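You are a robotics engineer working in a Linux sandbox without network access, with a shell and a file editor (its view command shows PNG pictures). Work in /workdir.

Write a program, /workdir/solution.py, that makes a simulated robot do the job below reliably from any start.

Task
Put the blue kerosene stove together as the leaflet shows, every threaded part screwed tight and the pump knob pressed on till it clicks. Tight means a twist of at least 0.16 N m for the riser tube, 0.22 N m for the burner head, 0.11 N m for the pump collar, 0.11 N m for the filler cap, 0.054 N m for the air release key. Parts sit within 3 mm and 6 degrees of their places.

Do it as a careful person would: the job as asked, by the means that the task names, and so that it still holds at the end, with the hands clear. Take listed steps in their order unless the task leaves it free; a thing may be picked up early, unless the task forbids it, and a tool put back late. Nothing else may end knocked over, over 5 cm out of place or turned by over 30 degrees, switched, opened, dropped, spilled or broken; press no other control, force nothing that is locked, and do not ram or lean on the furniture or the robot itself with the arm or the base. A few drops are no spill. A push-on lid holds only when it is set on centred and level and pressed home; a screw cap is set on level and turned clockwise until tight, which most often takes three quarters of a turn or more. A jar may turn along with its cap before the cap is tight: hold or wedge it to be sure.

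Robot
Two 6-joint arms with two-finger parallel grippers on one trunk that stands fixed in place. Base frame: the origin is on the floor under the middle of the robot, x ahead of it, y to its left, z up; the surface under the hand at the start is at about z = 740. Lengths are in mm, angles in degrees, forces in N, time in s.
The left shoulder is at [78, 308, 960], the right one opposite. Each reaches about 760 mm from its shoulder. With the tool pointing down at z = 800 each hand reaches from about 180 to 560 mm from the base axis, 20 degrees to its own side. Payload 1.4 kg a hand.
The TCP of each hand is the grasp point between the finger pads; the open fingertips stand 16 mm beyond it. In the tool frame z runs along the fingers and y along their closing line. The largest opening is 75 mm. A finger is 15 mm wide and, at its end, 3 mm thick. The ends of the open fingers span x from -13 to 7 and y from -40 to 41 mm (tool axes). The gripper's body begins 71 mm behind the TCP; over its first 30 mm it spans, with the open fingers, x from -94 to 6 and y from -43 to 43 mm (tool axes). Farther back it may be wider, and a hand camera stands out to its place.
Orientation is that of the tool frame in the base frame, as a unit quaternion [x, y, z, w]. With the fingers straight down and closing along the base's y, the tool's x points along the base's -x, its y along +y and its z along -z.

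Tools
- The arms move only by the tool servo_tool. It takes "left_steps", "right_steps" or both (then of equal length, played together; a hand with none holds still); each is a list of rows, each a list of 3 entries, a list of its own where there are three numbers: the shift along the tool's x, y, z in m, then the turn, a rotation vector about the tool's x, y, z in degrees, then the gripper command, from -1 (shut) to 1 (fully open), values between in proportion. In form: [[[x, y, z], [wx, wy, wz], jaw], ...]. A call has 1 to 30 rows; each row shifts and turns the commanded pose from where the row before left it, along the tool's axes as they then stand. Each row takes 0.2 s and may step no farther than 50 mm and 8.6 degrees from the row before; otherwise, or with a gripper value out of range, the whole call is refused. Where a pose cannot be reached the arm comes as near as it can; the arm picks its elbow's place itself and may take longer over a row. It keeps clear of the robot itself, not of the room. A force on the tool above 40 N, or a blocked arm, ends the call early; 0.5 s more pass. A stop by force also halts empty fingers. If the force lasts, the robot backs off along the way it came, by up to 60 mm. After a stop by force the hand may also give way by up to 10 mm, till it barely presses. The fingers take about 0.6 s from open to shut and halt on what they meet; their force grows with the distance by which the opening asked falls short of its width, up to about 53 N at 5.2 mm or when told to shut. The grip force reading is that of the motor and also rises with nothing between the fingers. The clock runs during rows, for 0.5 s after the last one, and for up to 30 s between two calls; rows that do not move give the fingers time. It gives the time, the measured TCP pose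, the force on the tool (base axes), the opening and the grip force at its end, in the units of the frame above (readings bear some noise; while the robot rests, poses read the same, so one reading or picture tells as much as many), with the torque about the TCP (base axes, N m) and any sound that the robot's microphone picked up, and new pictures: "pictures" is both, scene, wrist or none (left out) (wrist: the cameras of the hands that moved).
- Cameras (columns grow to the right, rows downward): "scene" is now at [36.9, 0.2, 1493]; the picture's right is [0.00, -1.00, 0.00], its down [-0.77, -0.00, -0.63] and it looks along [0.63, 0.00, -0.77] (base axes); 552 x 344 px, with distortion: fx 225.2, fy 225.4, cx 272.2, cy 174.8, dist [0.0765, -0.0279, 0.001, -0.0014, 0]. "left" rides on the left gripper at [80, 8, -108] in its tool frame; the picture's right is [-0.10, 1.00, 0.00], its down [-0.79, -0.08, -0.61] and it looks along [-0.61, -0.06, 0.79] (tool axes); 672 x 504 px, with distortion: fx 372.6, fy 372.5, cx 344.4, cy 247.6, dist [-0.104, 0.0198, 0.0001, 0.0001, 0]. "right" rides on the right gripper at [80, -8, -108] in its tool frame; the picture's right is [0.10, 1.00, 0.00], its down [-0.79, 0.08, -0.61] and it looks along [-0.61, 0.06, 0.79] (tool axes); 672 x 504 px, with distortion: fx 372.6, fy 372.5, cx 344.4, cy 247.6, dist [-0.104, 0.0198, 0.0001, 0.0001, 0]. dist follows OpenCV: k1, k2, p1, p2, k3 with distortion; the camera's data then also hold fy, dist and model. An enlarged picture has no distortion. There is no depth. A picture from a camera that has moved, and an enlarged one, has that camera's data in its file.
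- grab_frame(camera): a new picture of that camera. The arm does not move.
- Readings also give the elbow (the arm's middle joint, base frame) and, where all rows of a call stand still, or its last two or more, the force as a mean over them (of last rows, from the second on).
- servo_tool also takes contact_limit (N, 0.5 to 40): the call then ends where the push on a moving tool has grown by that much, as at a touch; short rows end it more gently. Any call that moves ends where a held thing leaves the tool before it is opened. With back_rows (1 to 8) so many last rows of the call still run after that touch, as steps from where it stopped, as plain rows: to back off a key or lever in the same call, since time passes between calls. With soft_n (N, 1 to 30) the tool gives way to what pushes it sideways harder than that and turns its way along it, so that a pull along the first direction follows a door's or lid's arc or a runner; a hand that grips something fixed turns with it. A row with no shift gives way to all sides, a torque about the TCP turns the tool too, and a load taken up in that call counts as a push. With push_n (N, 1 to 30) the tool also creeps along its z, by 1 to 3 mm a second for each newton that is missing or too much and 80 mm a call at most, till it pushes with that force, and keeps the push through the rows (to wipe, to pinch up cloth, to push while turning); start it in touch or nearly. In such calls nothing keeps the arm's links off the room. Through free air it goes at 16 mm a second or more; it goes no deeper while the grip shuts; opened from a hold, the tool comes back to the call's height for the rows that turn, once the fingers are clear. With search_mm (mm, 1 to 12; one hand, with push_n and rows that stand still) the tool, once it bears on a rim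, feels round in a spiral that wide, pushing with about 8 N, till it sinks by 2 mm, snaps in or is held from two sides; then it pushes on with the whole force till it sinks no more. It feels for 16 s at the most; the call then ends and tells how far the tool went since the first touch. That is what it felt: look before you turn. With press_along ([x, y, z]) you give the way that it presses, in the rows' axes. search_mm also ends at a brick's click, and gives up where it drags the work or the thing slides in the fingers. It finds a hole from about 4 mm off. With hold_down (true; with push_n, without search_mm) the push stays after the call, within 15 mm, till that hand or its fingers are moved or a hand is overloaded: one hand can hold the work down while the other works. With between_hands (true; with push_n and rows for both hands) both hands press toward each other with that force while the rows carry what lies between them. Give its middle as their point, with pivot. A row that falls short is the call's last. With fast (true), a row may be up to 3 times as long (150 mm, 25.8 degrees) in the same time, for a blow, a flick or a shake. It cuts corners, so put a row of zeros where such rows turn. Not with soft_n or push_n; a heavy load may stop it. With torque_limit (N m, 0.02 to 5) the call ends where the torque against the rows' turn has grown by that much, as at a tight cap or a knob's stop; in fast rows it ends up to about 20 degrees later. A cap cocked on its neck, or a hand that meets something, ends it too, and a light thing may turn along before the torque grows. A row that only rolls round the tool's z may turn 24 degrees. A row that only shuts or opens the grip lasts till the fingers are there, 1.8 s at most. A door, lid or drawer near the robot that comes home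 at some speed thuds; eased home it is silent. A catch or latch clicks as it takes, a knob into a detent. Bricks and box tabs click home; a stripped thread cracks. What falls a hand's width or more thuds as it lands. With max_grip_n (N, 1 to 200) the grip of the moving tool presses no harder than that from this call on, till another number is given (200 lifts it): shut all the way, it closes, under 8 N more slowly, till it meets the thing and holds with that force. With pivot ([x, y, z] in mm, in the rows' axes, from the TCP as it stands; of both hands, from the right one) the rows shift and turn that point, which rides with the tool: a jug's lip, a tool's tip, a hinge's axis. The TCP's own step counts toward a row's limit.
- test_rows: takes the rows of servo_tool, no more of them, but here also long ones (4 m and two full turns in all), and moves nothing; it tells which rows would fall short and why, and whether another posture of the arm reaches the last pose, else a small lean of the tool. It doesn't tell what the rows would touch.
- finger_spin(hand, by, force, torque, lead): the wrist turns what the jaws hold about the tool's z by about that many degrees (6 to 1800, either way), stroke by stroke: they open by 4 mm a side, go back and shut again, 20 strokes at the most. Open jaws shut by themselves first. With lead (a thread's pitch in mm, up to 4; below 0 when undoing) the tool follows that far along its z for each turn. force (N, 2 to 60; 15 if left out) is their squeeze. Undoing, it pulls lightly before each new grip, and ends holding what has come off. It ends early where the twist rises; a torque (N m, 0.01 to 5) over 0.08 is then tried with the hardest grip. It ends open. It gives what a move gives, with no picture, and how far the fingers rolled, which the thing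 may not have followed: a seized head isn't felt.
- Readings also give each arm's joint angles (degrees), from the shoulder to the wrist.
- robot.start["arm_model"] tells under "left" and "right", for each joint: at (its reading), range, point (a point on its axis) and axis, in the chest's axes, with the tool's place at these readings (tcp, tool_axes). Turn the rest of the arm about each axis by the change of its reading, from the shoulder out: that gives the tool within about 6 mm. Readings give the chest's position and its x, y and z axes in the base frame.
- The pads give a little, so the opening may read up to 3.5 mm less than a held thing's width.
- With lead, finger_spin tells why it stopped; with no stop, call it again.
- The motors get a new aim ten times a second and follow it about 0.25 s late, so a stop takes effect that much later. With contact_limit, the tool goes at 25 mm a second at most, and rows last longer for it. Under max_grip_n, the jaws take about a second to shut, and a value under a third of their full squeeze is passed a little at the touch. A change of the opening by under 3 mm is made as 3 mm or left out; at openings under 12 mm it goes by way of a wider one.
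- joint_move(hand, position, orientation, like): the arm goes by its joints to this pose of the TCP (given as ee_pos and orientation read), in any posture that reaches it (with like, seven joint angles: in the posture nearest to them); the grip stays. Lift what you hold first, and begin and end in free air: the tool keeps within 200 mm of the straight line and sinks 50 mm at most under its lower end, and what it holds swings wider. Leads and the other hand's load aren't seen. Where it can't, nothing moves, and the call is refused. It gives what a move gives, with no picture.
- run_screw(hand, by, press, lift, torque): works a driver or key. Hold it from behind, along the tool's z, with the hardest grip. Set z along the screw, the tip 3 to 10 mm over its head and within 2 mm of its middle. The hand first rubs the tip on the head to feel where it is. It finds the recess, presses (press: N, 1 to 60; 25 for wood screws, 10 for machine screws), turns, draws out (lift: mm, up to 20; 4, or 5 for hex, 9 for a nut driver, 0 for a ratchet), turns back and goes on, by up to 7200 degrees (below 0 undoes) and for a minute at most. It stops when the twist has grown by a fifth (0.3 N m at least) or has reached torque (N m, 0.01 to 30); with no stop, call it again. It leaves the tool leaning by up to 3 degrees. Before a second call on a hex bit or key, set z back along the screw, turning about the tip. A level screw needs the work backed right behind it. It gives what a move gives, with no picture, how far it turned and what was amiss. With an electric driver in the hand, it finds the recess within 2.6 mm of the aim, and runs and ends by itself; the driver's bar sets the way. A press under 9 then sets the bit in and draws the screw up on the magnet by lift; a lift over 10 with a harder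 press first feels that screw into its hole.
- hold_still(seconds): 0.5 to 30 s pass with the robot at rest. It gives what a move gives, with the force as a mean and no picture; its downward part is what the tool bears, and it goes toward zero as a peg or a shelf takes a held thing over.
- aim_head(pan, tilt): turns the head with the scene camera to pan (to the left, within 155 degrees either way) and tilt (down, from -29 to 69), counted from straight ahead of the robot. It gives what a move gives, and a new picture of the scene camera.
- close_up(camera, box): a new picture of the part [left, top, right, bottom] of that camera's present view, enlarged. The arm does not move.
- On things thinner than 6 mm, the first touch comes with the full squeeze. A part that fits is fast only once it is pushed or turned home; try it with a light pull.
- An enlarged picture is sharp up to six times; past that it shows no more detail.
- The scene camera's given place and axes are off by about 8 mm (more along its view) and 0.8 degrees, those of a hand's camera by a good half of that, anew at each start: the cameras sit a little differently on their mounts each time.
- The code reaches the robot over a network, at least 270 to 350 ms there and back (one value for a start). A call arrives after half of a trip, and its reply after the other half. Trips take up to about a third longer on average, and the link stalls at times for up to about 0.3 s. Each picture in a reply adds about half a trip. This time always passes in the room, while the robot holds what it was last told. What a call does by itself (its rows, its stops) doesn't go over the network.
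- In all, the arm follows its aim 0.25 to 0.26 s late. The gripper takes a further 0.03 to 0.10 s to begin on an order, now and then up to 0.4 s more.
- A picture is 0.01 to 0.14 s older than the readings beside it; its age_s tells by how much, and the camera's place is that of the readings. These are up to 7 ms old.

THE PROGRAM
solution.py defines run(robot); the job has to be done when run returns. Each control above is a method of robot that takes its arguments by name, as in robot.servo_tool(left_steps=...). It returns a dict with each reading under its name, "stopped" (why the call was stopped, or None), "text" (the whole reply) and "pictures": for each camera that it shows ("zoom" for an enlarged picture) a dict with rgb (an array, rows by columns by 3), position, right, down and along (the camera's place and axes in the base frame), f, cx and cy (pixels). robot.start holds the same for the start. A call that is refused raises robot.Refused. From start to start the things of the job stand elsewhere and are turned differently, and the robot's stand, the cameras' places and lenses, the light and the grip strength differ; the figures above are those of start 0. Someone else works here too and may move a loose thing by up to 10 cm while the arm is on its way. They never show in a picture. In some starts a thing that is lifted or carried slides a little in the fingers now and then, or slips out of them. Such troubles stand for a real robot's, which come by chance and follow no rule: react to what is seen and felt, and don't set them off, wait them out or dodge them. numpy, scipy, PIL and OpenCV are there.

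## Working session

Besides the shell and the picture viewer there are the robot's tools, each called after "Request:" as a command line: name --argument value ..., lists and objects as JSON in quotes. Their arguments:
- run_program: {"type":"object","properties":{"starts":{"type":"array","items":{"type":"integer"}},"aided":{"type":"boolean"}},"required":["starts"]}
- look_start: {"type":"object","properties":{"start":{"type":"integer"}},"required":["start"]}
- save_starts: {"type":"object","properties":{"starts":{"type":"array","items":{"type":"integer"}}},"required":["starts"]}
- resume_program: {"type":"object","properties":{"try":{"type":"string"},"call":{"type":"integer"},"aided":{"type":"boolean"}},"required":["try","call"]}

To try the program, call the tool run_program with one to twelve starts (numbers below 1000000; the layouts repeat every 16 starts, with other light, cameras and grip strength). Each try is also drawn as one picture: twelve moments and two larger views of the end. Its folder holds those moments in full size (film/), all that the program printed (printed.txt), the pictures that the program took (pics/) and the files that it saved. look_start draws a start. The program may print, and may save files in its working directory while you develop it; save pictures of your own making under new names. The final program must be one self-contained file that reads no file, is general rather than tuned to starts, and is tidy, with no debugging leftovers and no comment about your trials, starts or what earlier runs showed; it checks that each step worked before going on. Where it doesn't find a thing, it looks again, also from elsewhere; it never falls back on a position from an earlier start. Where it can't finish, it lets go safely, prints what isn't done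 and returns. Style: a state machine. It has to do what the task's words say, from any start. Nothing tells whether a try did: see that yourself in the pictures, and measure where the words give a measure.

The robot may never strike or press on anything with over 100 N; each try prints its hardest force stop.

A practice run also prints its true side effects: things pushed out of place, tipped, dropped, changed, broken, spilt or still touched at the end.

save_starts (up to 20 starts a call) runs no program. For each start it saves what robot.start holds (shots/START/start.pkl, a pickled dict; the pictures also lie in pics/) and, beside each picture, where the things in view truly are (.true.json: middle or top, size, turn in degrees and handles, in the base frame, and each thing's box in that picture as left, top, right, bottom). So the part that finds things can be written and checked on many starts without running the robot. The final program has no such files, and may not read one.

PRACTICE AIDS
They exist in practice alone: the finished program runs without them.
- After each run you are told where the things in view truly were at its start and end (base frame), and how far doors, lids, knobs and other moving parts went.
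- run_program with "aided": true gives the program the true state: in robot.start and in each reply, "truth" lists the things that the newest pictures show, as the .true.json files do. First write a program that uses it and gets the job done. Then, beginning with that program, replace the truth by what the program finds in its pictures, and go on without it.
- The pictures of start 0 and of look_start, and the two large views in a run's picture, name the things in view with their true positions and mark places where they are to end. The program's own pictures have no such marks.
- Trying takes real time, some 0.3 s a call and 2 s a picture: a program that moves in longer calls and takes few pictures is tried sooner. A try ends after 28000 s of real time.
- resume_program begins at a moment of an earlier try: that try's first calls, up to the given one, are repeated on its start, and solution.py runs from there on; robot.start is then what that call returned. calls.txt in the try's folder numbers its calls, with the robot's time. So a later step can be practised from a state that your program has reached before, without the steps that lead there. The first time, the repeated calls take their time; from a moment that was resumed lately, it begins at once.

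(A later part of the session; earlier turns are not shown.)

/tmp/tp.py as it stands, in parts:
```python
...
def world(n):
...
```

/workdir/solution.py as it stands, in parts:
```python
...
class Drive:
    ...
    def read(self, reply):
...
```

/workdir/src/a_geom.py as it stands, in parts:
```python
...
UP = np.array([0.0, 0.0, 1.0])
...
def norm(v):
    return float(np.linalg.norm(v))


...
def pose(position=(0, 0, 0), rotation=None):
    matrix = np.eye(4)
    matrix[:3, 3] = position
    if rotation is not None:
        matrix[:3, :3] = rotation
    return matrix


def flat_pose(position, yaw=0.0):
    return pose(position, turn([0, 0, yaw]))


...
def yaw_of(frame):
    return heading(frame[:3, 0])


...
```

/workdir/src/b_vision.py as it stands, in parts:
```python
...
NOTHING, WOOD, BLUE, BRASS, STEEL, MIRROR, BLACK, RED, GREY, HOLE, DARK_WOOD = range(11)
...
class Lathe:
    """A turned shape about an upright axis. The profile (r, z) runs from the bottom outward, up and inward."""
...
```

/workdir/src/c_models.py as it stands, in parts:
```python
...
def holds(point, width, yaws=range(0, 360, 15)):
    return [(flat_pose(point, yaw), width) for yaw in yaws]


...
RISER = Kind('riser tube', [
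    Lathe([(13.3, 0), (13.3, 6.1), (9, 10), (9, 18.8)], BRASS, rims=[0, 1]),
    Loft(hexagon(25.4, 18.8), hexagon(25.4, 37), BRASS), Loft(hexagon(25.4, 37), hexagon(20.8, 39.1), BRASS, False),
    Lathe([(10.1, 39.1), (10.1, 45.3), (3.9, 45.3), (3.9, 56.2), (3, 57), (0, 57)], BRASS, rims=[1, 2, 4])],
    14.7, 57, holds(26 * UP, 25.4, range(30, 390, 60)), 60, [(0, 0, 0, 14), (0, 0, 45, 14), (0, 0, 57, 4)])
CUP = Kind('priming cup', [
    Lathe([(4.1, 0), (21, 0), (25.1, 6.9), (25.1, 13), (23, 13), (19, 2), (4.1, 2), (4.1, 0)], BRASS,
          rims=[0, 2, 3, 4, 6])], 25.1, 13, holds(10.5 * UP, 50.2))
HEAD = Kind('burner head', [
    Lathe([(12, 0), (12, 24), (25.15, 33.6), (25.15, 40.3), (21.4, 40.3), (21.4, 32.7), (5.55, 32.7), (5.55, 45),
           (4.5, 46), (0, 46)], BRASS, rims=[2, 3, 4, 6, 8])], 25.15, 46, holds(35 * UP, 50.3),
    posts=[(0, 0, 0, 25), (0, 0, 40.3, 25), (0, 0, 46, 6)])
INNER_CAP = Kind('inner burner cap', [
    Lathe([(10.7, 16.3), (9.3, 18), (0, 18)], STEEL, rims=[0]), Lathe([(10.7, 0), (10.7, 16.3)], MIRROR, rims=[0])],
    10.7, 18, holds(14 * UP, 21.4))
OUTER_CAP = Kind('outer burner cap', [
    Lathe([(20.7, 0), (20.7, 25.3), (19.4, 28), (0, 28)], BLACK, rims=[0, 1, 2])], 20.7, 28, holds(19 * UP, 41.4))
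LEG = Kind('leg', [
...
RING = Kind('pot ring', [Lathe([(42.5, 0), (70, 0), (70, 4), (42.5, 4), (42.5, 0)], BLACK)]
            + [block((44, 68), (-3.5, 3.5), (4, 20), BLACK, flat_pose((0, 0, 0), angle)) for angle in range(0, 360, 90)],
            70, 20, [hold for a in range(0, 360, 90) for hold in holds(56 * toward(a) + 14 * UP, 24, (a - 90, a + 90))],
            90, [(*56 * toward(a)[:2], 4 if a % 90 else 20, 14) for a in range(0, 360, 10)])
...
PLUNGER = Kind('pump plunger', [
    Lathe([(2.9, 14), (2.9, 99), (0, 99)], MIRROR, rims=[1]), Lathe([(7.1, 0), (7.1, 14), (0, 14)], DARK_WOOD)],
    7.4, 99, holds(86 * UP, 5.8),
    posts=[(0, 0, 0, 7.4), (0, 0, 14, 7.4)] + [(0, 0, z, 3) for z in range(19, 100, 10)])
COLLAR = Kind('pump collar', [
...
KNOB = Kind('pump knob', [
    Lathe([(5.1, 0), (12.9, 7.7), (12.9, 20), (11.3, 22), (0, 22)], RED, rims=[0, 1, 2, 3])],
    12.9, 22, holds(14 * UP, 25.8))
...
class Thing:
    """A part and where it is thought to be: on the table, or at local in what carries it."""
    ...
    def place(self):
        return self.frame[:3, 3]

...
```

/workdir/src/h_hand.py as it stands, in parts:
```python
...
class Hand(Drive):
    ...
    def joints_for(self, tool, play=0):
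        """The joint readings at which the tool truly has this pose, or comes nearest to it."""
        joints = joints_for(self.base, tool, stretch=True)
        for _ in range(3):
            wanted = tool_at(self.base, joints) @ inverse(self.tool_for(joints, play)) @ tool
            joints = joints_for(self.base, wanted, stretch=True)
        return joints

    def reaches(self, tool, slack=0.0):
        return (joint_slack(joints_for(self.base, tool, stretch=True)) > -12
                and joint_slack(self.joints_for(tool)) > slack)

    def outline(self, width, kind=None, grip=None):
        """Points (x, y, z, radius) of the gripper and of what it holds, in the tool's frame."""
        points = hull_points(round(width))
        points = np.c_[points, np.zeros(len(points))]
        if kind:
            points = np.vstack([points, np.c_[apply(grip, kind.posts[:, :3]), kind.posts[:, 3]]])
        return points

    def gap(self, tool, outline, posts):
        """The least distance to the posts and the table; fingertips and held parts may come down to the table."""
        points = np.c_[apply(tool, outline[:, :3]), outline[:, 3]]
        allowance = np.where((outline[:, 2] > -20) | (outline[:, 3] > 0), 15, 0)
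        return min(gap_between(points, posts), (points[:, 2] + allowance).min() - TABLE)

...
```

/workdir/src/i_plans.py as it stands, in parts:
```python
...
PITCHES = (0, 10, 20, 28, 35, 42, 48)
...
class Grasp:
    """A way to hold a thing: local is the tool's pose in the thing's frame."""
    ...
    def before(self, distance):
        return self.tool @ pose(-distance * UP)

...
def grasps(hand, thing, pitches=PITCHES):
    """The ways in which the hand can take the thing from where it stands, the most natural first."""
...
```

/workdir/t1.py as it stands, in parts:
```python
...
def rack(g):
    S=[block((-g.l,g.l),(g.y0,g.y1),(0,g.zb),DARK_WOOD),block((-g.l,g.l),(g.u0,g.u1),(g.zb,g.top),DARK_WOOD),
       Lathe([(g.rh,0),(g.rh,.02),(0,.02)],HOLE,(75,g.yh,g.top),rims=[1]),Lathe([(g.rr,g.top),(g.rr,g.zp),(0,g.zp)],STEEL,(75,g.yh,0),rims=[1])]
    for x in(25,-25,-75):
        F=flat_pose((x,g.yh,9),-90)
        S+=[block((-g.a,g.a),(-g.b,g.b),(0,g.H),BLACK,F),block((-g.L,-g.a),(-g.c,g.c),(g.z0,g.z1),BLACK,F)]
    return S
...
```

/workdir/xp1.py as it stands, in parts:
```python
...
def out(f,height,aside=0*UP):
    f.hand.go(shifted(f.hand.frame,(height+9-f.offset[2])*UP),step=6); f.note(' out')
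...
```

```bash
cd /workdir; cat src/b_vision.py; cat devtap.py devlog.py build.py lg.sh
```

```text
from a_geom import *


# ---------------------------------------------------------------------------
# Pictures, solid models, and fitting the edges of a model to a picture
# ---------------------------------------------------------------------------

NOTHING, WOOD, BLUE, BRASS, STEEL, MIRROR, BLACK, RED, GREY, HOLE, DARK_WOOD = range(11)
# By material, how its tone (log red/green, log green/blue, log brightness) differs from the table's.
TONES = np.array([(np.nan, np.nan, np.nan), (0, 0, 0), (-0.8, -0.75, -0.1), (0, 0.5, 0), (-0.22, -0.25, 0.3),
                  (np.nan, np.nan, np.nan), (-0.18, -0.22, -0.9), (0.9, -0.15, -0.1), (-0.22, -0.26, -0.6),
                  (np.nan, np.nan, -1.8), (0.07, -0.09, -0.5)])
TONE_WEIGHTS = vec(1, 1, 0.05)


def tones_of(colours):
    red, green, blue = np.moveaxis(np.log(colours + 4), -1, 0)
    return np.stack([red - green, green - blue, (red + green + blue) / 3], -1)


def ramp(values, low, high):
    return np.clip((values - low) / (high - low), 0, 1)


def sample(image, pixels):
    grid = np.asarray(pixels, np.float32).reshape(len(pixels), -1, 2)
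    found = cv2.remap(image, grid, None, cv2.INTER_LINEAR, borderMode=cv2.BORDER_REPLICATE)
    return found.reshape(np.shape(pixels)[:-1] + image.shape[2:])


class View:
    """A picture with its lens; frame is the camera's pose (x right, y down, z along)."""

    def __init__(self, picture):
        self.rgb = picture['rgb']
        self.height, self.width = self.rgb.shape[:2]
        self.focal = vec(picture['f'], picture.get('fy', picture['f']))
        self.centre = vec(picture['cx'] - 0.5, picture['cy'] - 0.5)
        self.lens = np.array(picture.get('dist', np.zeros(5)), float)
        axes = np.c_[picture['right'], picture['down'], picture['along']]
        self.told = pose(picture['position'], Rotation.from_matrix(axes).as_matrix())
        self.frame = self.told
        self.gripper = []
        self.smooth = cv2.GaussianBlur(self.rgb.astype(np.float32), (0, 0), 0.8)

    @property
    def eye(self):
        return self.frame[:3, 3]

    def project(self, points):
        local = (np.asarray(points, float) - self.eye) @ self.frame[:3, :3]
        depth = np.maximum(local[..., 2], 1.0)
        x, y = local[..., 0] / depth, local[..., 1] / depth
        k1, k2, p1, p2, _ = self.lens
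        r2 = np.minimum(x * x + y * y, 2.6)
        gain = 1 + k1 * r2 + k2 * r2 * r2
        bent = np.stack([x * gain + 2 * p1 * x * y + p2 * (r2 + 2 * x * x),
                         y * gain + 2 * p2 * x * y + p1 * (r2 + 2 * y * y)], -1)
        return bent * self.focal + self.centre

    def rays(self, pixels):
        flat = ((np.asarray(pixels, float) - self.centre) / self.focal).reshape(-1, 1, 2)
        if self.lens.any():
            flat = cv2.undistortPoints(flat, np.eye(3), self.lens)
        flat = flat.reshape(-1, 2)
        return unit(np.c_[flat, np.ones(len(flat))]) @ self.frame[:3, :3].T

    def on_level(self, pixels, height):
        rays = self.rays(pixels)
        return self.eye + rays * ((height - self.eye[2]) / np.minimum(rays[:, 2], -1e-3))[:, None]

    def holds(self, pixels, border=0):
        return ((pixels >= border) & (pixels <= vec(self.width, self.height) - 1 - border)).all(-1)

    @cached_property
    def likeness(self):
        """By material, how much each pixel looks like it."""
        tones = tones_of(self.smooth)
        table = tones[::3, ::3][(abs(tones[::3, ::3, :2] - (0.3, 0.35)) < (0.18, 0.2)).all(-1)]
        tones -= np.median(table, 0) if len(table) > 200 else vec(0.23, 0.28, 4.5)
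        redder, yellower, brighter = np.moveaxis(tones, -1, 0)
        brass, blue = ramp(yellower + 0.2 * np.maximum(brighter, 0), 0.15, 0.3), ramp(-redder - yellower, 0.8, 1.05)
        red = ramp(redder, 0.35, 0.6) * (1 - brass)
        plain = ramp(-redder - yellower, 0.1, 0.22) * (1 - blue)
        return {WOOD: ramp(-np.hypot(redder, yellower), -0.13, -0.06), BRASS: brass, BLUE: blue, RED: red,
                BLACK: plain * ramp(-brighter, -0.1, 0.3), STEEL: plain * ramp(brighter, -0.5, -0.1),
                DARK_WOOD: ramp(redder - yellower, 0.03, 0.08) * (1 - red) * ramp(-brighter, -0.3, 0),
                HOLE: ramp(-brighter, 0.1, 0.6)}


def spread(length, step):
    count = max(int(length / step), 1)
    return (np.arange(count) + 0.5) / count


class Lathe:
    """A turned shape about an upright axis. The profile (r, z) runs from the bottom outward, up and inward."""

    def __init__(self, profile, material, at=(0, 0, 0), rims=None):
        self.profile, self.material, self.at = np.array(profile, float), material, vec(*at)
        self.rims = range(len(profile)) if rims is None else rims
        low, high = self.profile[:, 1].min(), self.profile[:, 1].max()
        self.middle = self.at + UP * (low + high) / 2
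        self.reach = math.hypot(self.profile[:, 0].max(), (high - low) / 2)

    def moved(self, frame):
        return Lathe(self.profile, self.material, apply(frame, self.at), self.rims)

    def edges(self, eye, step):
        """Points and directions of the rims and of the outline seen from eye."""
        eye = eye - self.at
        points, tangents = [np.zeros((0, 3))], [np.zeros((0, 3))]
        for r, z in self.profile[list(self.rims)]:
            if r > 0:
                angle = 2 * np.pi * spread(max(2 * np.pi * r, 16 * step), step)
                points.append(np.c_[r * np.cos(angle), r * np.sin(angle), np.full(len(angle), z)])
                tangents.append(np.c_[-np.sin(angle), np.cos(angle), 0 * angle])
        for (r0, z0), (r1, z1) in zip(self.profile, self.profile[1:]):
            if z1 - z0 < 1.5:
                continue
            cosine = (r0 + (r1 - r0) * (eye[2] - z0) / (z1 - z0)) / max(math.hypot(*eye[:2]), 1e-6)
            for side in (-1, 1) if abs(cosine) < 1 else ():
                outward = toward(heading(eye) + side * math.degrees(math.acos(cosine)))
                start, run = outward * r0 + UP * z0, outward * (r1 - r0) + UP * (z1 - z0)
                along = spread(norm(run), step)
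                points.append(start + along[:, None] * run)
                tangents.append(np.tile(unit(run), (len(along), 1)))
        return np.concatenate(points) + self.at, np.concatenate(tangents)

    def depth(self, eye, rays):
        eye = eye - self.at
        square, mixed, start = (rays[:, :2] ** 2).sum(1), rays[:, :2] @ eye[:2], eye[:2] @ eye[:2]
        nearest = np.full(len(rays), np.inf)
        for (r0, z0), (r1, z1) in zip(self.profile, self.profile[1:]):
            if abs(z1 - z0) < 1e-6:
                t = (z0 - eye[2]) / rays[:, 2]
                r2 = start + 2 * mixed * t + square * t * t
                trials = [(t, (r2 >= min(r0, r1) ** 2) & (r2 <= max(r0, r1) ** 2))]
            else:
                slope = (r1 - r0) / (z1 - z0)
                base, growth = r0 + slope * (eye[2] - z0), slope * rays[:, 2]
                a, b = square - growth ** 2, mixed - base * growth
                root = np.sqrt(b * b - a * (start - base ** 2))
                trials = [(t, abs(eye[2] + t * rays[:, 2] - (z0 + z1) / 2) <= abs(z1 - z0) / 2)
                          for t in ((-b - root) / a, (-b + root) / a)]
            for t, hit in trials:
                nearest = np.where(hit & (t > 0) & (t < nearest), t, nearest)
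        return nearest


class Loft:
    """A convex shape with flat faces between two rings of corners, anticlockwise seen from the top."""

    def __init__(self, bottom, top, material, uprights=True):
        self.bottom, self.top = np.array(bottom, float), np.array(top, float)
        self.material, self.uprights = material, uprights
        sides = unit(np.cross(np.roll(self.top, -1, 0) - self.top, self.top - self.bottom))
        axis = unit(np.cross(self.top, np.roll(self.top, -1, 0)).sum(0))
        self.normals = np.vstack([sides, axis, -axis])
        self.offsets = np.r_[(sides * self.top).sum(1), self.top[0] @ axis, -self.bottom[0] @ axis]
        corners = np.vstack([self.bottom, self.top])
        self.middle = corners.mean(0)
        self.reach = np.linalg.norm(corners - self.middle, axis=1).max()

    def moved(self, frame):
        return Loft(apply(frame, self.bottom), apply(frame, self.top), self.material, self.uprights)

    def edges(self, eye, step):
        lines = [(ring[i - 1], ring[i]) for ring in (self.bottom, self.top) for i in range(len(ring))]
        lines += list(zip(self.bottom, self.top)) if self.uprights else []
        points, tangents = [], []
        for start, end in lines:
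            along = spread(norm(end - start), step)
            points.append(start + along[:, None] * (end - start))
            tangents.append(np.tile(unit(end - start), (len(along), 1)))
        return np.concatenate(points), np.concatenate(tangents)

    def depth(self, eye, rays):
        closing = rays @ self.normals.T
        t = (self.offsets - self.normals @ eye) / closing
        enter, leave = np.where(closing < 0, t, 0).max(1), np.where(closing >= 0, t, np.inf).min(1)
        return np.where(enter < leave, enter, np.inf)


def rectangle(x, y, z):
    return [(x[0], y[0], z), (x[1], y[0], z), (x[1], y[1], z), (x[0], y[1], z)]


def prism(outline, low, high, material, frame=np.eye(4), uprights=True):
    rings = (apply(frame, [(x, y, z) for x, y, *_ in outline]) for z in (low, high))
    return Loft(*rings, material, uprights)


def block(x, y, z, material, frame=np.eye(4)):
    return prism(rectangle(x, y, 0), z[0], z[1], material, frame)


def cast(scene, eye, rays, table):
    """Depth and material of what the rays meet first; scene is a list of (shapes, frame)."""
    with np.errstate(all='ignore'):
        depth = np.where(rays[:, 2] < 0, (table - eye[2]) / rays[:, 2], np.inf)
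        material = np.where(np.isfinite(depth), WOOD, NOTHING)
        for shapes, frame in scene:
            local_eye, local_rays = apply(inverse(frame), eye), rays @ frame[:3, :3]
            for shape in shapes:
                gap = shape.middle - local_eye
                near = np.flatnonzero(gap @ gap - (local_rays @ gap) ** 2 <= shape.reach ** 2)
                if len(near):
                    found = shape.depth(local_eye, local_rays[near])
                    closer = found < depth[near]
                    depth[near[closer]], material[near[closer]] = found[closer], shape.material
    return depth, material


class Edges:
    """The visible edge points of a body in one view, with how strongly the picture shows an edge beside each."""

    def __init__(self, view, shapes, frame, others, table, span, spacing=5.0):
        self.view = view
        eye = apply(inverse(frame), view.eye)
        parts = [s.edges(eye, max(spacing * norm(s.middle - eye) / view.focal[0], 0.3)) for s in shapes]
        local, tangents = (np.concatenate(column) for column in zip(*parts))
        points, tangents = apply(frame, local), tangents @ frame[:3, :3].T
        pixels = view.project(points)
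        index = np.flatnonzero(view.holds(pixels, 3) & ((points - view.eye) @ view.frame[:3, 2] > 20))
        scene = [(shapes, frame)] + others
        sight = points[index] - view.eye
        depth, _ = cast(scene, view.eye, unit(sight), table - 0.5)
        self.index = index = index[depth > np.linalg.norm(sight, axis=1) - 0.5]
        self.local, self.pixels = local[index], pixels[index]
        along = unit(view.project(points[index] + 0.2 * tangents[index]) - self.pixels)
        self.normals = np.c_[-along[:, 1], along[:, 0]]
        self.offsets = np.arange(-span, span + 0.01, 0.5 if span <= 8 else 1.0)
        self.strength = np.zeros((len(index), len(self.offsets)))
        self.outline = np.zeros(len(index), bool)
        if len(index):
            before, after = (cast(scene, view.eye, view.rays(self.pixels + side * self.normals), table)[1]
                             for side in (-1.5, 1.5))
            self.measure(along, before, after)

    def measure(self, along, before, after):
        line = self.pixels[:, None] + self.offsets[:, None] * self.normals[:, None]
        colours = sum(sample(self.view.smooth, line + shift * along[:, None]) for shift in (-1.5, 0, 1.5)) / 3
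        step = self.offsets[1] - self.offsets[0]
        light = np.linalg.norm(colours, axis=2).mean(1, keepdims=True) + 25
        change = np.linalg.norm(np.gradient(colours, step, axis=1), axis=2) / light
        expected = np.nan_to_num(TONES[after] - TONES[before])
        contrast = expected ** 2 @ TONE_WEIGHTS
        self.outline = contrast > 0.02
        share = (np.gradient(tones_of(colours), step, axis=1) * (expected * TONE_WEIGHTS)[:, None]).sum(2)
        share = np.maximum(share, 0) / np.maximum(contrast, 0.02)[:, None]
        directed = np.maximum(np.cbrt(change * share ** 2) * 0.7, 0.35 * change)
        self.strength = np.where(self.outline[:, None], directed, 0.5 * change)
        self.strength *= self.view.holds(line, 1)

    def shift(self, frame):
        """How far the points of the body at frame have moved across their edges, in pixels."""
        return ((self.view.project(apply(frame, self.local)) - self.pixels) * self.normals).sum(1)

    def targets(self, shift, blur):
        """Where each edge lies in the picture, looking about blur pixels around shift, and the trust in it."""
        window = np.exp(-0.5 * ((self.offsets - shift[:, None]) / blur) ** 2)
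        peak = (self.strength * window).argmax(1)
        near = np.exp(-0.5 * ((self.offsets - self.offsets[peak, None]) / 1.5) ** 2) * self.strength ** 3 + 1e-15
        target = (near * self.offsets).sum(1) / near.sum(1)
        height = self.strength[np.arange(len(peak)), peak]
        return target, height ** 2 / (height ** 2 + 0.04 ** 2) * np.exp(-0.5 * ((target - shift) / blur) ** 2)


class Fit:
    """Result of fitting a body: its frame, how well each freedom is known, and the share of its outline seen."""

    def __init__(self, frame, centre, information, support, count):
        self.frame, self.centre, self.information = frame, centre, information
        self.support, self.count = support, count


def fit_body(views, shapes, frame, doubt, reach, table, others=(), centre=None):
    """Move a body till its edges lie on those in the views.

    doubt holds the spread of the six freedoms about the first guess, reach is how far off it may be (mm).
    """
    first = frame
    centre = frame[:3, 3] if centre is None else centre
    prior = np.diag(1 / np.maximum(np.array(doubt, float), 1e-3) ** 2) if np.ndim(doubt) == 1 else np.linalg.inv(doubt)
    scales = [view.focal[0] / norm(centre - view.eye) for view in views]
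    steps = [nudged(np.eye(4), 0.01 * axis, centre) for axis in np.eye(6)]
    while True:
        last = reach * max(scales) < 5
        blurs = [max(reach * scale * 0.6, 2.0) for scale in scales]
        sets = [Edges(view, shapes, frame, list(others), table, min(2.2 * blur + 1, 70), 5 if last else 7)
                for view, blur in zip(views, blurs)]
        for narrowing in (1.0, 0.85, 0.7, 0.6, 0.6):
            information, pull, seen, count = np.zeros((6, 6)), np.zeros(6), 0.0, 0
            for edges, blur in zip(sets, blurs):
                if not len(edges.pixels):
                    continue
                shift = edges.shift(frame)
                target, trust = edges.targets(shift, blur * narrowing)
                slopes = np.array([edges.shift(step @ frame) - shift for step in steps]).T / 0.01
                weight = trust * np.where(edges.outline, 1.0, 0.4) / (blur * narrowing) ** 2
                information += slopes.T @ (slopes * weight[:, None])
                pull += slopes.T @ (weight * (target - shift))
                seen, count = seen + (trust[edges.outline] > 0.25).sum(), count + edges.outline.sum()
            gone = twist_between(pose(centre), frame @ inverse(first) @ pose(centre))
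            frame = nudged(frame, np.linalg.solve(information + prior, pull - prior @ gone), centre)
        if last:
            return Fit(frame, centre, information, seen / max(count, 1), count)
        reach *= 0.4
"development taps; every use in src ends with '# dev'"
import os, numpy as np
np.set_printoptions(precision=1,suppress=True,linewidth=200)
def fmt(a):
    if isinstance(a,np.ndarray): return '['+' '.join(fmt(x) for x in a)+']'
    if isinstance(a,(float,np.floating)): return (f'{a:.2f}' if abs(a)<1 else f'{a:.1f}').replace('0.','.',1 if abs(a)<1 else 0)
    if isinstance(a,(list,tuple)): return '('+' '.join(fmt(x) for x in a)+')'
    return str(a)
class Dev:
    robot=None; f=None; start=0
    def begin(s,robot):
        from devlog import Log
        s.robot=Log(robot); s.robot.say=s.say; s.f=open('dev.txt','w'); s.start=int(os.getcwd().split('start')[-1].split('_')[0]); return s.robot
    def say(s,*a):
        if s.f: s.f.write(f"{s.robot.last.get('time_s',0):.0f}s c{s.robot.calls} p{s.robot._n} "+' '.join(fmt(x) for x in a)+'\n'); s.f.flush()
        else: print(*(fmt(x) for x in a))
    def view(s,v,bench,hand=None):
        if s.robot: s.robot.note('view',frame=v.frame,tool=hand and v.tool,width=hand and hand.width,side=hand and hand.side,things=[(t.kind.name,t.frame) for t in bench.things])
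    def truth(s,name,near=None):
        "true (x, y, foot z, top z, yaw, tilt) in the true tank's frame"
        T={}
        for t in s.robot.last.get('truth',()): T.setdefault(t['name'],[]).append(t)
        s.tank=T.get('stove tank',[getattr(s,'tank',None)])[0]
        L=T.get({'leg':'stove leg','tank':'stove tank'}.get(name,name))
        if not L or not s.tank: return '-'
        a=np.radians(s.tank['yaw']); R=np.array([[np.cos(a),np.sin(a)],[-np.sin(a),np.cos(a)]])
        if name=='tank': return 'T',np.array(s.tank['centre'][:2])-68.3*R[0],s.tank['yaw'],s.tank['tilt']
        L=[('T',R@(np.array(t['centre'][:2])-s.tank['centre'][:2])+[68.3,0],t['foot_top_z'][0]-740,t['foot_top_z'][1]-740,(t['yaw']-s.tank['yaw']+180)%360-180,t['tilt']) for t in L]
        return L if near is None else min(L,key=lambda t:np.linalg.norm(t[1]-near))
DEV=Dev()
import pickle, os, cv2, time
import re
KNOWN=re.compile(r'(text|time_s|(left|right)(_ee_pos|_orientation|_wrist_|_grip_|_joint angles|_elbow|_mean force| joints allow)|chest |head pan|truth|arm_model|pictures|real|taken|stops so far|[0-9.]+ times;)')
class Cut(BaseException): pass
class Log:
    say=None; limit=1200
    """wraps robot; appends (name,args,reply without rgb) to log.pkl; own copies of the pictures in p/"""
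    def __init__(s,robot):
        s._r=robot; s.start=robot.start; s.Refused=robot.Refused; s._f=open('log.pkl','ab'); s._n=0; s.calls=0; s.last=dict(robot.start)
        os.makedirs('p',exist_ok=True); s._rec('start',{},robot.start)
    def _rec(s,name,k,r):
        d={a:b for a,b in r.items() if a!='pictures'}; d['pictures']={}
        for c,p in (r.get('pictures') or {}).items():
            s._n+=1; p['n']=s._n
            p['file']=os.path.abspath(f'p/{s._n:03d}_{k.get("camera",c)[0]}{"z" if c=="zoom" else ""}.png')
            cv2.imwrite(p['file'],p['rgb'][:,:,::-1],[cv2.IMWRITE_PNG_COMPRESSION,1])
            d['pictures'][c]={a:b for a,b in p.items() if a!='rgb'}
        d['call']=s.calls
        pickle.dump((name,k,d),s._f); s._f.flush()
    def note(s,tag,**k):
        pickle.dump(('note:'+tag,k,{'call':s.calls}),s._f); s._f.flush()
    def __getattr__(s,name):
        f=getattr(s._r,name)
        def g(**k):
            s.calls+=1
            if s.last.get('time_s',0)>s.limit or s.calls>1500: raise Cut()
            t=time.time(); r=f(**k); r['real']=time.time()-t; s._rec(name,k,r); s.last.update({a:b for a,b in r.items() if a in('time_s','truth')})
            odd={a:b for a,b in r.items() if not KNOWN.match(a) and b is not None}
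            if odd and s.say: s.say('REPLY',name,odd)
            return r
        return g
def rundir(run):
    import glob
    return glob.glob(f'/workdir/runs/{int(run):03d}_*')[0]
def load(run):
    import glob, json
    d=rundir(run); out=[]
    with open(d+'/log.pkl','rb') as f:
        while True:
            try: e=pickle.load(f)
            except EOFError: break
            for c,p in e[2].get('pictures',{}).items():
                if 'file' not in p:
                    for j in glob.glob(f'{d}/pics/*_{c}.json'):
                        m=json.load(open(j))
                        if m['position']==list(p['position']) and m['cx']==p['cx'] and m['cy']==p['cy']: p['file']=j[:-4]+'png'
            out.append(e)
    return out
def rgb(p):
    if 'rgb' not in p: p['rgb']=cv2.imread(p['file'])[:,:,::-1].copy()
    return p
"python3 build.py [final] : src/*.py -> solution.py"
import sys,glob,re
final='final' in sys.argv
out=[] if final else ["import sys; sys.path.insert(0,'/workdir')\n"]
for f in sorted(glob.glob('/workdir/src/*.py')):
    L=[l for l in open(f) if not re.match(r'from [a-z]_\w+ import \*',l) and not(final and l.rstrip().endswith('# dev'))]
    out.append(''.join(L).strip('\n')+'\n\n\n')
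if len(sys.argv)>1 and not final: out.append(open(sys.argv[1]).read())
s=re.sub(r'\n{4,}','\n\n\n',''.join(out)).rstrip()+'\n'
s=re.sub(r'\n\n\n(    def |    @)',r'\n\n\1',s)
open('/workdir/solution.py','w').write(s); compile(s,'solution.py','exec'); print(s.count('\n'),'lines')
#!/bin/bash
# lg.sh RUN_startN [exclude-regex]
cut -c1-220 /workdir/runs/$1/dev.txt | grep -v "${2:-refresh\|sight \|drag\|in hand\|place_at\|turn }" | sed 's/ c[0-9]* / /; s/((T /(T/;  s/ hand out of reach, approached as far as the arm can//; s/REPLY servo_tool//; s/ \.00/ 0/g; s/-\.00/0/g; s/\.0 / /g'
```

```bash
cd /workdir; for s in 208 212 218 220; do echo "== $s"; grep -h "stroke\|twist\|gripped\|=====" runs/017_start$s/dev.txt | cut -c1-150 | sed 's/ c[0-9]* p[0-9]* / /' | head -34; done 2>/dev/null | head -90
```

```text
== 208
142s ===== riser tube
329s  stroke 0 3.4 tw 0.04 grip 12.4 [2.7 .82 3.6] .30 25.1 (T [-.76 -.62] 34.0 91.0 -90.0 0)
336s  stroke 1 2.8 tw -0.03 grip 13.0 [-3.1 3.6 1.6] .75 25.1 (T [-.76 -.62] 34.0 91.0 91.0 0)
344s  stroke 2 2.5 tw 0.00 grip 10.8 [-2.6 3.7 2.2] .75 25.1 (T [-.76 -.62] 33.0 90.0 -89.0 0)
352s  stroke 3 2.2 tw -0.02 grip 12.9 [-4.1 4.1 1.2] .94 25.1 (T [-.76 -.62] 33.0 90.0 91.0 0)
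359s  stroke 4 1.9 tw -0.01 grip 10.4 [-3.9 3.9 1.1] .95 25.1 (T [-.76 -.62] 32.0 89.0 -89.0 0)
366s  stroke 5 1.6 tw -0.00 grip 13.5 [-4.1 4.4 .19] 1.1 25.1 (T [.24 -.56] 31.0 88.0 91.0 0)
374s  stroke 6 1.3 tw 0.05 grip 7.8 [-4.2 4.5 1.3] 1.1 25.1 (T [.24 -.56] 31.0 88.0 -89.0 0)
381s  stroke 7 1.0 tw 0.23 grip 13.5 [-5.4 5.3 .08] 1.2 25.1 (T [.24 -.56] 30.0 87.0 94.0 0)
388s  gripped [-1.1 -1.2 -1.7] .85 24.6 (T [.18 .44] 30.0 87.0 94.0 0)
389s  twist 0.08 rolled 0.2 w 24.6 (30.0 87.0 94.0 0) (-93.0)
390s  twist 0.25 rolled 0.3 w 24.6 (30.0 87.0 94.0 0) (-93.0)
391s  twist 0.42 rolled 0.8 w 24.6 (30.0 87.0 93.0 0) (-93.0)
397s ===== priming cup
629s ===== burner head
683s  stroke 0 4.9 tw -0.00 grip 10.1 [2.1 -.79 2.5] .78 48.3 (T [.24 -.56] 82.0 129.0 -29.0 0)
691s  stroke 1 4.2 tw 0.03 grip 10.3 [-1.5 3.4 9.1] .58 48.3 (T [.24 -.56] 82.0 128.0 121.0 0)
700s  stroke 2 7.3 tw 0.06 grip 10.8 [-1.5 4.1 13.5] .67 48.3 (T [.18 .44] 81.0 127.0 -88.0 0)
709s  stroke 3 11.7 tw 27.26 grip 6.2 [1.1 -1.0 16.5] 1.0 11.6 (T [.24 -.56] 81.0 127.0 -87.0 0)
== 212
137s ===== riser tube
294s  stroke 0 2.7 tw -0.03 grip 13.1 [1.9 -.21 3.6] .90 25.0 (T [-.81 -.82] 34.0 91.0 -29.0 0)
301s  stroke 1 2.1 tw 0.01 grip 6.6 [-1.7 2.3 3.1] .64 25.2 (T [-.81 -.82] 34.0 91.0 151.0 0)
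308s  stroke 2 1.8 tw -0.01 grip 10.0 [-2.3 3.2 3.3] .65 25.0 (T [-.81 -.82] 33.0 90.0 -29.0 0)
316s  stroke 3 1.5 tw 0.00 grip 10.7 [-2.8 3.2 2.5] .55 25.0 (T [.19 -.75] 33.0 90.0 151.0 0)
323s  stroke 4 1.2 tw -0.00 grip 10.5 [-3.3 2.7 1.9] .60 25.1 (T [.19 -.75] 32.0 89.0 -29.0 0)
330s  stroke 5 0.9 tw -0.00 grip 10.6 [-3.4 2.9 1.5] .68 25.1 (T [.19 -.75] 31.0 88.0 151.0 0)
338s  stroke 6 0.6 tw 0.02 grip 6.1 [-3.2 3.4 1.6] .74 26.2 (T [.12 .24] 31.0 88.0 -23.0 0)
345s  stroke 7 0.3 tw 0.20 grip 12.1 [-3.9 3.0 1.4] .79 26.4 (T [.12 .24] 30.0 87.0 160.0 0)
351s  gripped [-.06 -4.0 2.2] .22 24.6 (T [.19 -.75] 30.0 87.0 160.0 0)
353s  twist 0.08 rolled 0.2 w 24.6 (30.0 87.0 160.0 0) (-94.0)
354s  twist 0.25 rolled 0.3 w 24.6 (30.0 87.0 160.0 0) (-94.0)
355s  twist 0.42 rolled 0.8 w 24.6 (30.0 87.0 159.0 0) (-94.0)
361s ===== priming cup
560s ===== burner head
608s  stroke 0 1.0 tw 0.06 grip 9.6 [4.9 -1.8 1.3] 1.8 49.0 (T [.19 -.75] 82.0 128.0 -25.0 0)
616s  stroke 1 0.3 tw 0.01 grip 6.7 [.74 2.4 4.6] 1.1 49.4 (T [.19 -.75] 82.0 128.0 128.0 0)
624s  stroke 2 2.8 tw 0.05 grip 6.7 [.63 3.2 8.7] 1.2 49.8 (T [.19 -.75] 81.0 127.0 -79.0 0)
632s  stroke 3 6.9 tw 0.05 grip 10.5 [.24 3.4 11.5] 1.2 49.4 (T [.19 -.75] 80.0 126.0 73.0 0)
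642s  stroke 4 9.7 tw 0.05 grip 10.7 [.56 3.0 15.5] 1.3 11.6 (T [.19 -.75] 80.0 126.0 -120.0 0)
653s  stroke 5 13.7 tw 0.02 grip 40.3 [2.3 4.1 19.5] 1.5 .00 (T [.19 -.75] 80.0 126.0 -120.0 0)
664s  stroke 6 17.7 tw -0.01 grip 0.1 [.43 2.7 22.1] 1.3 .00 (T [.19 -.75] 80.0 126.0 -120.0 0)
675s  stroke 7 20.3 tw -0.04 grip 40.6 [.17 2.5 24.9] 1.3 .00 (T [.19 -.75] 80.0 126.0 -120.0 0)
686s  stroke 8 23.1 tw -0.01 grip 0.1 [.63 2.3 27.8] 1.4 .20 (T [.19 -.75] 80.0 126.0 -120.0 0)
697s  stroke 9 26.0 tw -0.05 grip 0.1 [.98 2.8 30.6] 1.4 .00 (T [.19 -.75] 80.0 126.0 -120.0 0)
708s  stroke 10 28.8 tw -0.05 grip 40.7 [1.00 2.7 33.9] 1.3 .00 (T [.19 -.75] 80.0 126.0 -120.0 0)
719s  stroke 11 32.1 tw -0.03 grip 0.1 [.61 3.0 36.6] 1.3 .00 (T [.19 -.75] 80.0 126.0 -120.0 0)
730s  stroke 12 34.8 tw -0.04 grip 0.1 [.43 2.2 40.0] 1.3 .10 (T [.19 -.75] 80.0 126.0 -120.0 0)
== 218
213s ===== riser tube
278s  stroke 0 3.9 tw 0.11 grip 9.9 [2.7 .25 4.8] .48 25.0 (T [-.71 .20] 34.0 91.0 -90.0 0)
286s  stroke 1 3.3 tw 0.07 grip 11.1 [-1.1 1.7 6.9] .88 25.0 (T [-.71 .20] 34.0 91.0 90.0 0)
293s  stroke 2 5.1 tw 0.04 grip 10.8 [-.70 1.8 7.9] .85 25.0 (T [.31 1.2] 33.0 90.0 -90.0 0)
300s  stroke 3 6.1 tw 0.05 grip 10.8 [-.31 1.5 9.0] .76 25.0 (T [.31 1.2] 33.0 90.0 90.0 0)
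308s  stroke 4 7.2 tw 0.05 grip 11.5 [-1.2 2.5 11.7] .79 25.0 (T [.31 1.2] 32.0 89.0 -89.0 0)
315s  stroke 5 9.9 tw 0.08 grip 10.9 [.31 2.2 13.2] .79 25.0 (T [.30 .00] 31.0 88.0 91.0 0)
322s  stroke 6 11.4 tw 0.07 grip 11.3 [.36 2.8 15.4] .82 25.0 (T [.30 .00] 31.0 88.0 -89.0 0)
330s  stroke 7 13.6 tw 0.28 grip 13.0 [1.1 2.7 17.6] .76 25.2 (T [-.70 .00] 30.0 87.0 96.0 0)
336s  gripped [3.5 .46 22.6] .58 24.2 (T [-.70 .00] 30.0 87.0 96.0 0)
337s  twist 0.09 rolled 0.1 w 24.2 (30.0 87.0 96.0 0) (-90.0)
338s  twist 0.27 rolled 0.2 w 24.2 (30.0 87.0 96.0 0) (-90.0)
340s  twist 0.46 rolled 0.6 w 24.2 (30.0 87.0 96.0 0) (-90.0)
345s ===== priming cup
395s ===== burner head
552s  stroke 0 6.0 tw -0.13 grip 4.3 [1.8 -1.7 4.2] 1.2 48.5 (T [-.70 .00] 83.0 129.0 -61.0 0)
560s  stroke 1 5.3 tw -0.09 grip 5.8 [1.3 -.90 6.4] 1.3 48.2 (T [-.70 .00] 82.0 128.0 89.0 0)
568s  stroke 2 5.0 tw -0.03 grip 6.1 [.98 -.07 7.8] .97 48.2 (T [-.70 .00] 81.0 127.0 -121.0 0)
577s  stroke 3 6.0 tw -0.09 grip 6.3 [.63 -.12 9.7] .95 48.2 (T [-.70 .00] 81.0 127.0 29.0 0)
585s  stroke 4 7.9 tw -0.05 grip 5.5 [1.3 -.21 10.1] .96 48.2 (T [-.70 .00] 80.0 126.0 179.0 0)
594s  stroke 5 8.3 tw 24.19 grip 21.3 [-1.9 .19 16.3] 1.5 11.5 (T [-.70 .00] 80.0 126.0 167.0 0)
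602s  gripped [2.6 -.54 24.1] 1.4 .00 (T [-.70 .00] 80.0 126.0 164.0 0)
604s  twist -0.01 rolled 0.7 w 0.0 (80.0 126.0 164.0 0) (-90.0)
605s  twist -0.05 rolled 2.0 w 0.0 (80.0 126.0 164.0 0) (-90.0)
606s  twist -0.07 rolled 3.4 w 0.0 (80.0 126.0 164.0 0) (-90.0)
607s  twist -0.07 rolled 4.8 w 0.0 (80.0 126.0 164.0 0) (-90.0)
608s  twist -0.07 rolled 6.2 w 0.0 (80.0 126.0 164.0 0) (-90.0)
610s  twist -0.05 rolled 7.5 w 0.0 (80.0 126.0 164.0 0) (-90.0)
611s  twist -0.06 rolled 8.8 w 0.0 (80.0 126.0 164.0 0) (-90.0)
612s  twist -0.04 rolled 10.0 w 0.0 (80.0 126.0 164.0 0) (-90.0)
613s  twist -0.04 rolled 11.3 w 0.0 (80.0 126.0 164.0 0) (-90.0)
615s  twist -0.07 rolled 12.7 w 0.0 (80.0 126.0 164.0 0) (-90.0)
616s  twist -0.06 rolled 14.0 w 0.0 (80.0 126.0 164.0 0) (-90.0)
617s  twist -0.06 rolled 15.4 w 0.0 (80.0 126.0 164.0 0) (-90.0)
== 220
153s ===== riser tube
244s  stroke 0 3.3 tw -0.01 grip 13.2 [1.7 -.45 3.1] .34 25.1 (T [-.58 -.38] 34.0 91.0 -14.0 0)
251s  stroke 1 2.7 tw -0.01 grip 10.5 [-.64 2.6 4.6] .74 25.1 (T [-.58 -.38] 34.0 91.0 166.0 0)
259s  stroke 2 2.8 tw -0.01 grip 11.5 [-1.3 2.9 4.9] .85 25.1 (T [-.58 -.38] 33.0 90.0 -14.0 0)
266s  stroke 3 3.1 tw -0.02 grip 11.0 [-1.2 2.9 5.2] .85 25.1 (T [-.58 -.38] 33.0 90.0 166.0 0)
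```

```bash
cd /workdir; cp -r src src_017; python3 - <<'E'
import re
p='src/c_models.py'; s=open(p).read()
def rep(a,b):
    global s
    assert a in s,a
    s=s.replace(a,b)
rep("""    Lathe([(4.1, 0), (21, 0), (25.1, 6.9), (25.1, 13), (23, 13), (19, 2), (4.1, 2), (4.1, 0)], BRASS,
          rims=[0, 2, 3, 4, 6])], 25.1, 13, holds(10.5 * UP, 50.2))""",
"""    Lathe([(4.4, 0), (20, 0), (25, 7.3), (25, 12.8), (23, 12.8), (20.7, 2.6), (4.4, 2.6), (4.4, 0)], BRASS,
          rims=range(7))], 25, 13, holds(10.5 * UP, 50))""")
rep("""    Lathe([(12, 0), (12, 24), (25.15, 33.6), (25.15, 40.3), (21.4, 40.3), (21.4, 32.7), (5.55, 32.7), (5.55, 45),
           (4.5, 46), (0, 46)], BRASS, rims=[2, 3, 4, 6, 8])], 25.15, 46, holds(35 * UP, 50.3),""",
"""    Lathe([(12, 0), (12, 20), (24.1, 24.6), (25.1, 33.6), (25.1, 40.4), (21.4, 40.4), (21.4, 33.8), (6, 33.8),
           (6, 44.9), (4.5, 45.9), (0, 45.9)], BRASS, rims=[2, 3, 4, 5, 7, 9])], 25.1, 46, holds(35 * UP, 50.2),""")
rep("Lathe([(10.7, 16.3), (9.3, 18), (0, 18)], STEEL, rims=[0]), Lathe([(10.7, 0), (10.7, 16.3)], MIRROR, rims=[0])],",
    "Lathe([(10.8, 15.6), (9.3, 18), (0, 18)], STEEL, rims=[0]), Lathe([(10.8, 0), (10.8, 15.6)], MIRROR, rims=[0])],")
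rep("Lathe([(20.7, 0), (20.7, 25.3), (19.4, 28), (0, 28)], BLACK, rims=[0, 1, 2])]","Lathe([(20.5, 1.3), (20.7, 25.4), (20.1, 26.8), (0, 26.8)], BLACK, rims=[0, 2])]")
rep("""    Lathe([(2.9, 14), (2.9, 99), (0, 99)], MIRROR, rims=[1]), Lathe([(7.1, 0), (7.1, 14), (0, 14)], DARK_WOOD)],
    7.4, 99, holds(86 * UP, 5.8),
    posts=[(0, 0, 0, 7.4), (0, 0, 14, 7.4)] + [(0, 0, z, 3) for z in range(19, 100, 10)])""",
"""    Lathe([(2.5, 14.7), (2.5, 100), (0, 100)], MIRROR, rims=[1]),
    Lathe([(7.65, 0.5), (7.65, 14.7), (0, 14.7)], DARK_WOOD)], 7.65, 100, holds(86 * UP, 5.4),
    posts=[(0, 0, 0, 7.65), (0, 0, 14.7, 7.65)] + [(0, 0, z, 3) for z in range(20, 101, 10)])""")
rep("Lathe([(13.3, 0), (13.3, 6.1), (9, 10), (9, 18.8)]","Lathe([(13.15, 0), (13.15, 5.8), (9, 10), (9, 18.8)]")
rep("Lathe([(10.1, 39.1), (10.1, 45.3), (3.9, 45.3), (3.9, 56.2), (3, 57), (0, 57)]","Lathe([(10, 39.1), (10, 45), (3.85, 45), (3.85, 56.2), (3, 57), (0, 57)]")
open(p,'w').write(s)
E
cat /tmp/tp.py; cat bias.py | head -50; ls runs | tail -5; ls shots | tr '\n' ' '
```

```text
import sys; sys.path[:0]=['/workdir','/workdir/src']
from i_plans import *
import pickle,json,glob,time
KINDS={k.name:k for k in list(globals().values()) if isinstance(k,Kind)}
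class R: pass
def world(n):
    r=R(); r.start=pickle.load(open(f'/workdir/shots/{n}/start.pkl','rb'))
    tr={}
    for f in glob.glob(f'/workdir/shots/{n}/pics/*.true.json'):
        for t in json.load(open(f))['things']: tr[t['name']]=t
    b=Bench(r); L=Hand(r,'left',b); Rr=Hand(r,'right',b)
    t=tr['stove tank']; b.tank=Tank(b.belief,standing([*(vec(*t['centre'])-68.3*toward(t['yaw']))[:2],t['yaw']]))
    t=tr['stove leg rack']; b.rack=Thing(RACK,flat_pose(vec(*t['centre'][:2],740)-12.4*toward(t['yaw']+90),t['yaw']))
    b.legs=[Thing(LEG,l,b.rack) for l in RACK_LEGS]; b.parts[PLUNGER]=Thing(PLUNGER,RACK_PLUNGER,b.rack)
    for k in LOOSE_KINDS:
        if k.name in tr: t=tr[k.name]; b.parts[k]=Thing(k,flat_pose((*t['centre'][:2],740),t['yaw']))
    return b,L,Rr
if __name__=='__main__':
  for n in range(16):
    b,L,Rr=world(n); t=time.time(); p=haul_plan(b,L,Rr)
    if not p: print(n,'NONE',b.tank.place,b.rack.place); continue
    h,way=p; e=h.at(1)
    print(n,len(b.parts),b.tank.place[:2],e[:2,3],round(yaw_of(e)),h.bow,round(h.gap_to(b.rack)),[p.kind.name[-6:] for p in way],[(round(yaw_of(g@pose(rotation=TOOL_DOWN))),round(180-lean_of(g))) for g in h.grips.values()],round(time.time()-t,1))
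"offline re-measure of every 'measured' line: python3 bias.py run kind"
import sys,re,glob,os; from dv2 import *
from l_job import *
def cases(run,name):
    for d in sorted(glob.glob(f'/workdir/runs/{run}_start*')):
        kind=None
        for l in open(d+'/dev.txt'):
            if '=====' in l: kind=l.split('===== ')[1].strip()
            m=re.match(r'\d+s c\d+ p(\d+) measured \[(.*?)\].*\(T \[(.*?)\] (\S+) (\S+) (\S+) (\d+)',l)
            if m and kind and name in kind: yield os.path.basename(d),int(m[1]),kind,vec(*map(float,m[2].split())),vec(*map(float,m[3].split()),float(m[4])),float(m[6]),int(m[7])
def prepare(d,n,kind):
    V=noted(d,[n-1,n]); w,v=V[n-1],V[n]; T=v.note['tool']
    part=min((t for t in v.things if t.kind.name==kind),key=lambda t:min(norm(apply(t.frame,h[:3,3])-T[:3,3]) for h,_ in t.kind.holds))
    tank=v.things[0]; oth=v.gripper+[(t.kind.shapes,t.frame) for t in v.things if t is not part and t is not tank]
    f=fit_body([w,v],TANK.shapes,tank.frame,[3,3,3,1,1,1],6,TABLE,oth+[(part.kind.shapes,part.frame)],apply(tank.frame,TANK.middle))
    return w,v,T,part,f,oth+[(TANK.shapes,f.frame)]
if __name__=='__main__':
  ims=[]
  for d,n,kind,meas,tr,yaw,tilt in cases(sys.argv[1],sys.argv[2]):
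    w,v,T,part,tf,oth=prepare(d,n,kind); ax=block_diag(T[:3,:3],T[:3,:3]); K=part.kind
    f=fit_body([w,v],K.shapes,part.frame,ax@np.diag(vec(2,.7,2,.6,2 if K.reach>45 else .7,1.5)**2)@ax.T,6,TABLE,oth,apply(T,PINCH))
    L=inverse(tf.frame)@f.frame; mid=apply(L,vec(-13.35*(K is LEG),0,K.height/2)); e=np.r_[(mid-tr)[:2],L[2,3]-K.radius*math.sin(math.radians(lean_of(L)))*0-tr[2]]
    s=unit((L[:3,3]-apply(inverse(tf.frame),w.eye))*(1,1,0))
    print(d[-3:],n,'z',tr[2],'along %.1f across %.1f z %.1f'%(e@s,e@np.cross(UP,s),e[2]),'lean %.1f/%d'%(lean_of(L),tilt),'sup %.2f tank %.2f'%(f.support,tf.support),*(['e',e[:2].round(1),'s',s[:2].round(1),'tl %.1f'%lean_of(tf.frame)] if len(sys.argv)>3 else []))
    if len(ims)<8:
        E=Edges(v,K.shapes,f.frame,oth,TABLE,4,9); v.rgb=np.clip(v.rgb*min(2.2,130/np.median(v.rgb.mean(2)+20)),0,255).astype(np.uint8)
        P=E.pixels[E.local[:,2]<40] if K.reach>45 and K is not RING else E.pixels
        c=(P.min(0)+P.max(0))/2; r=np.ptp(P,axis=0).max()/2+14; s=175/r; ims.append(cv2.getRectSubPix(draw(v,[E],s),(350,350),tuple(c*s)))
  mont(ims,'/workdir/v/a.png',4,1)
017_start221
017_start223
mock_start2
mock_start3
mock_start4
0 1 10 11 12 13 14 15 2 3 4 5 6 7 8 9 
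```

```bash
cd /workdir; cat > /tmp/tq.py <<'E'
import sys; sys.path[:0]=['/tmp']
from tp import *
for n in range(16):
    b,L,R=world(n); out=[]
    for k,t in b.parts.items():
        h=min((L,R),key=lambda h:norm(t.place-h.base)); r=norm((t.place-h.base)[:2])
        if r>600: 
            g=grasps(h,t); out.append((k.name,h.side[0],round(r),t.place[:2].round(),g[0].pitch if g else None))
    print(n,out)
b,L,R=world(0)
for pitch in (0,10,20,28,35,42,48,55,60):
    best=None
    for r in range(400,800,4):
        t=Thing(KNOB,pose((60+r,-300,740))); g=Grasp(R,t,flat_pose(14*UP,0),25.8,pitch)
        if R.reaches(g.tool,1): best=r,round(R.gap(g.tool,R.outline(50),[]),1),R.joints_for(g.tool).round(),R.reaches(g.before(50),1)
    print(pitch,best)
print(R.base, b.robot.start['arm_model']['right']['range'])
E
python3 /tmp/tq.py
```

```text
0 [('pump knob', 'r', 621, array([ 679., -345.]), 35)]
1 []
2 [('outer burner cap', 'r', 604, array([ 659., -222.]), 28)]
3 [('pot ring', 'l', 607, array([665., 354.]), 35)]
4 [('outer burner cap', 'r', 612, array([ 671., -269.]), 35)]
5 [('pot ring', 'l', 607, array([666., 331.]), None)]
6 [('pump knob', 'r', 621, array([ 677., -227.]), 35), ('pot ring', 'l', 613, array([656., 441.]), 28)]
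7 []
8 []
9 [('pump knob', 'r', 633, array([ 688., -223.]), 35)]
10 []
11 [('pot ring', 'l', 604, array([655., 406.]), 28)]
12 [('pump knob', 'r', 611, array([ 661., -190.]), 35)]
13 [('pump knob', 'r', 674, array([ 733., -267.]), 48)]
14 []
15 [('pump knob', 'r', 734, array([ 794., -307.]), None)]
0 (488, np.float64(21.5), array([ 0., 79., 27., 74., -0.,  0.]), False)
10 (532, np.float64(20.5), array([ 0., 79., 26., 65., -0.,  0.]), True)
20 (576, np.float64(19.7), array([ 0., 79., 26., 55., -0.,  0.]), True)
28 (608, np.float64(19.3), array([ 0., 78., 31., 43., -0.,  0.]), True)
35 (640, np.float64(19.1), array([ 0., 82., 26., 38., -0.,  0.]), True)
42 (664, np.float64(19.0), array([ 0., 80., 32., 26., -0.,  0.]), True)
48 (688, np.float64(6.0), array([ 0., 84., 28., 20., -0.,  0.]), True)
55 (708, np.float64(-10.9), array([ 0., 85., 31.,  9., -0.,  0.]), True)
60 (724, np.float64(-22.7), array([ 0., 88., 28.,  4., -0.,  0.]), True)
[  59.9 -300.1  960.1] [[-148.0, 173.0], [-88.0, 118.0], [0.0, 0.0], [2.0, 175.0], [-88.0, 88.0], [2.0, 178.0], [-118.0, 118.0]]
```

```bash
cd /workdir; cat > /tmp/tq.py <<'E'
import sys; sys.path[:0]=['/tmp']
from tp import *
b,L,R=world(5); t=b.parts[RING]; print(t.place,yaw_of(t.frame),b.rack.place,yaw_of(b.rack.frame),b.tank.place,yaw_of(b.tank.frame))
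posts=b.posts([t])
for hold,w in RING.holds:
    for pitch in PITCHES:
        g=Grasp(L,t,hold,w,pitch); stops=(g.tool,g.before(g.back/2),g.before(g.back),g.lifted)
        if all(L.reaches(x,1) for x in stops):
            print(hold[:2,3].round(),round(yaw_of(hold)),pitch,[ (o.kind.name,round(min(L.gap(x,L.outline(g.jaw),o.posts) for x in stops))) for o in b.things if o is not t and min(L.gap(x,L.outline(g.jaw),o.posts) for x in stops)<4])
E
python3 /tmp/tq.py
```

```text
[666. 331. 740.] -96.00000000000001 [480.6 298.  740. ] -90.0 [549.7  66.5 740. ] -99.0
[56.  0.] 90 28 [('leg', 0), ('leg', 0)]
[56.  0.] 90 35 [('leg', -1), ('leg', -1)]
[56.  0.] 90 42 [('rack', 4), ('leg', -3), ('leg', -1)]
[56.  0.] 90 48 [('rack', -5), ('leg', -3), ('leg', -1)]
[-56.   0.] 90 35 [('leg', 2)]
[-56.   0.] 90 42 [('leg', 1)]
[-56.   0.] 90 48 [('rack', -2), ('leg', 1)]
```

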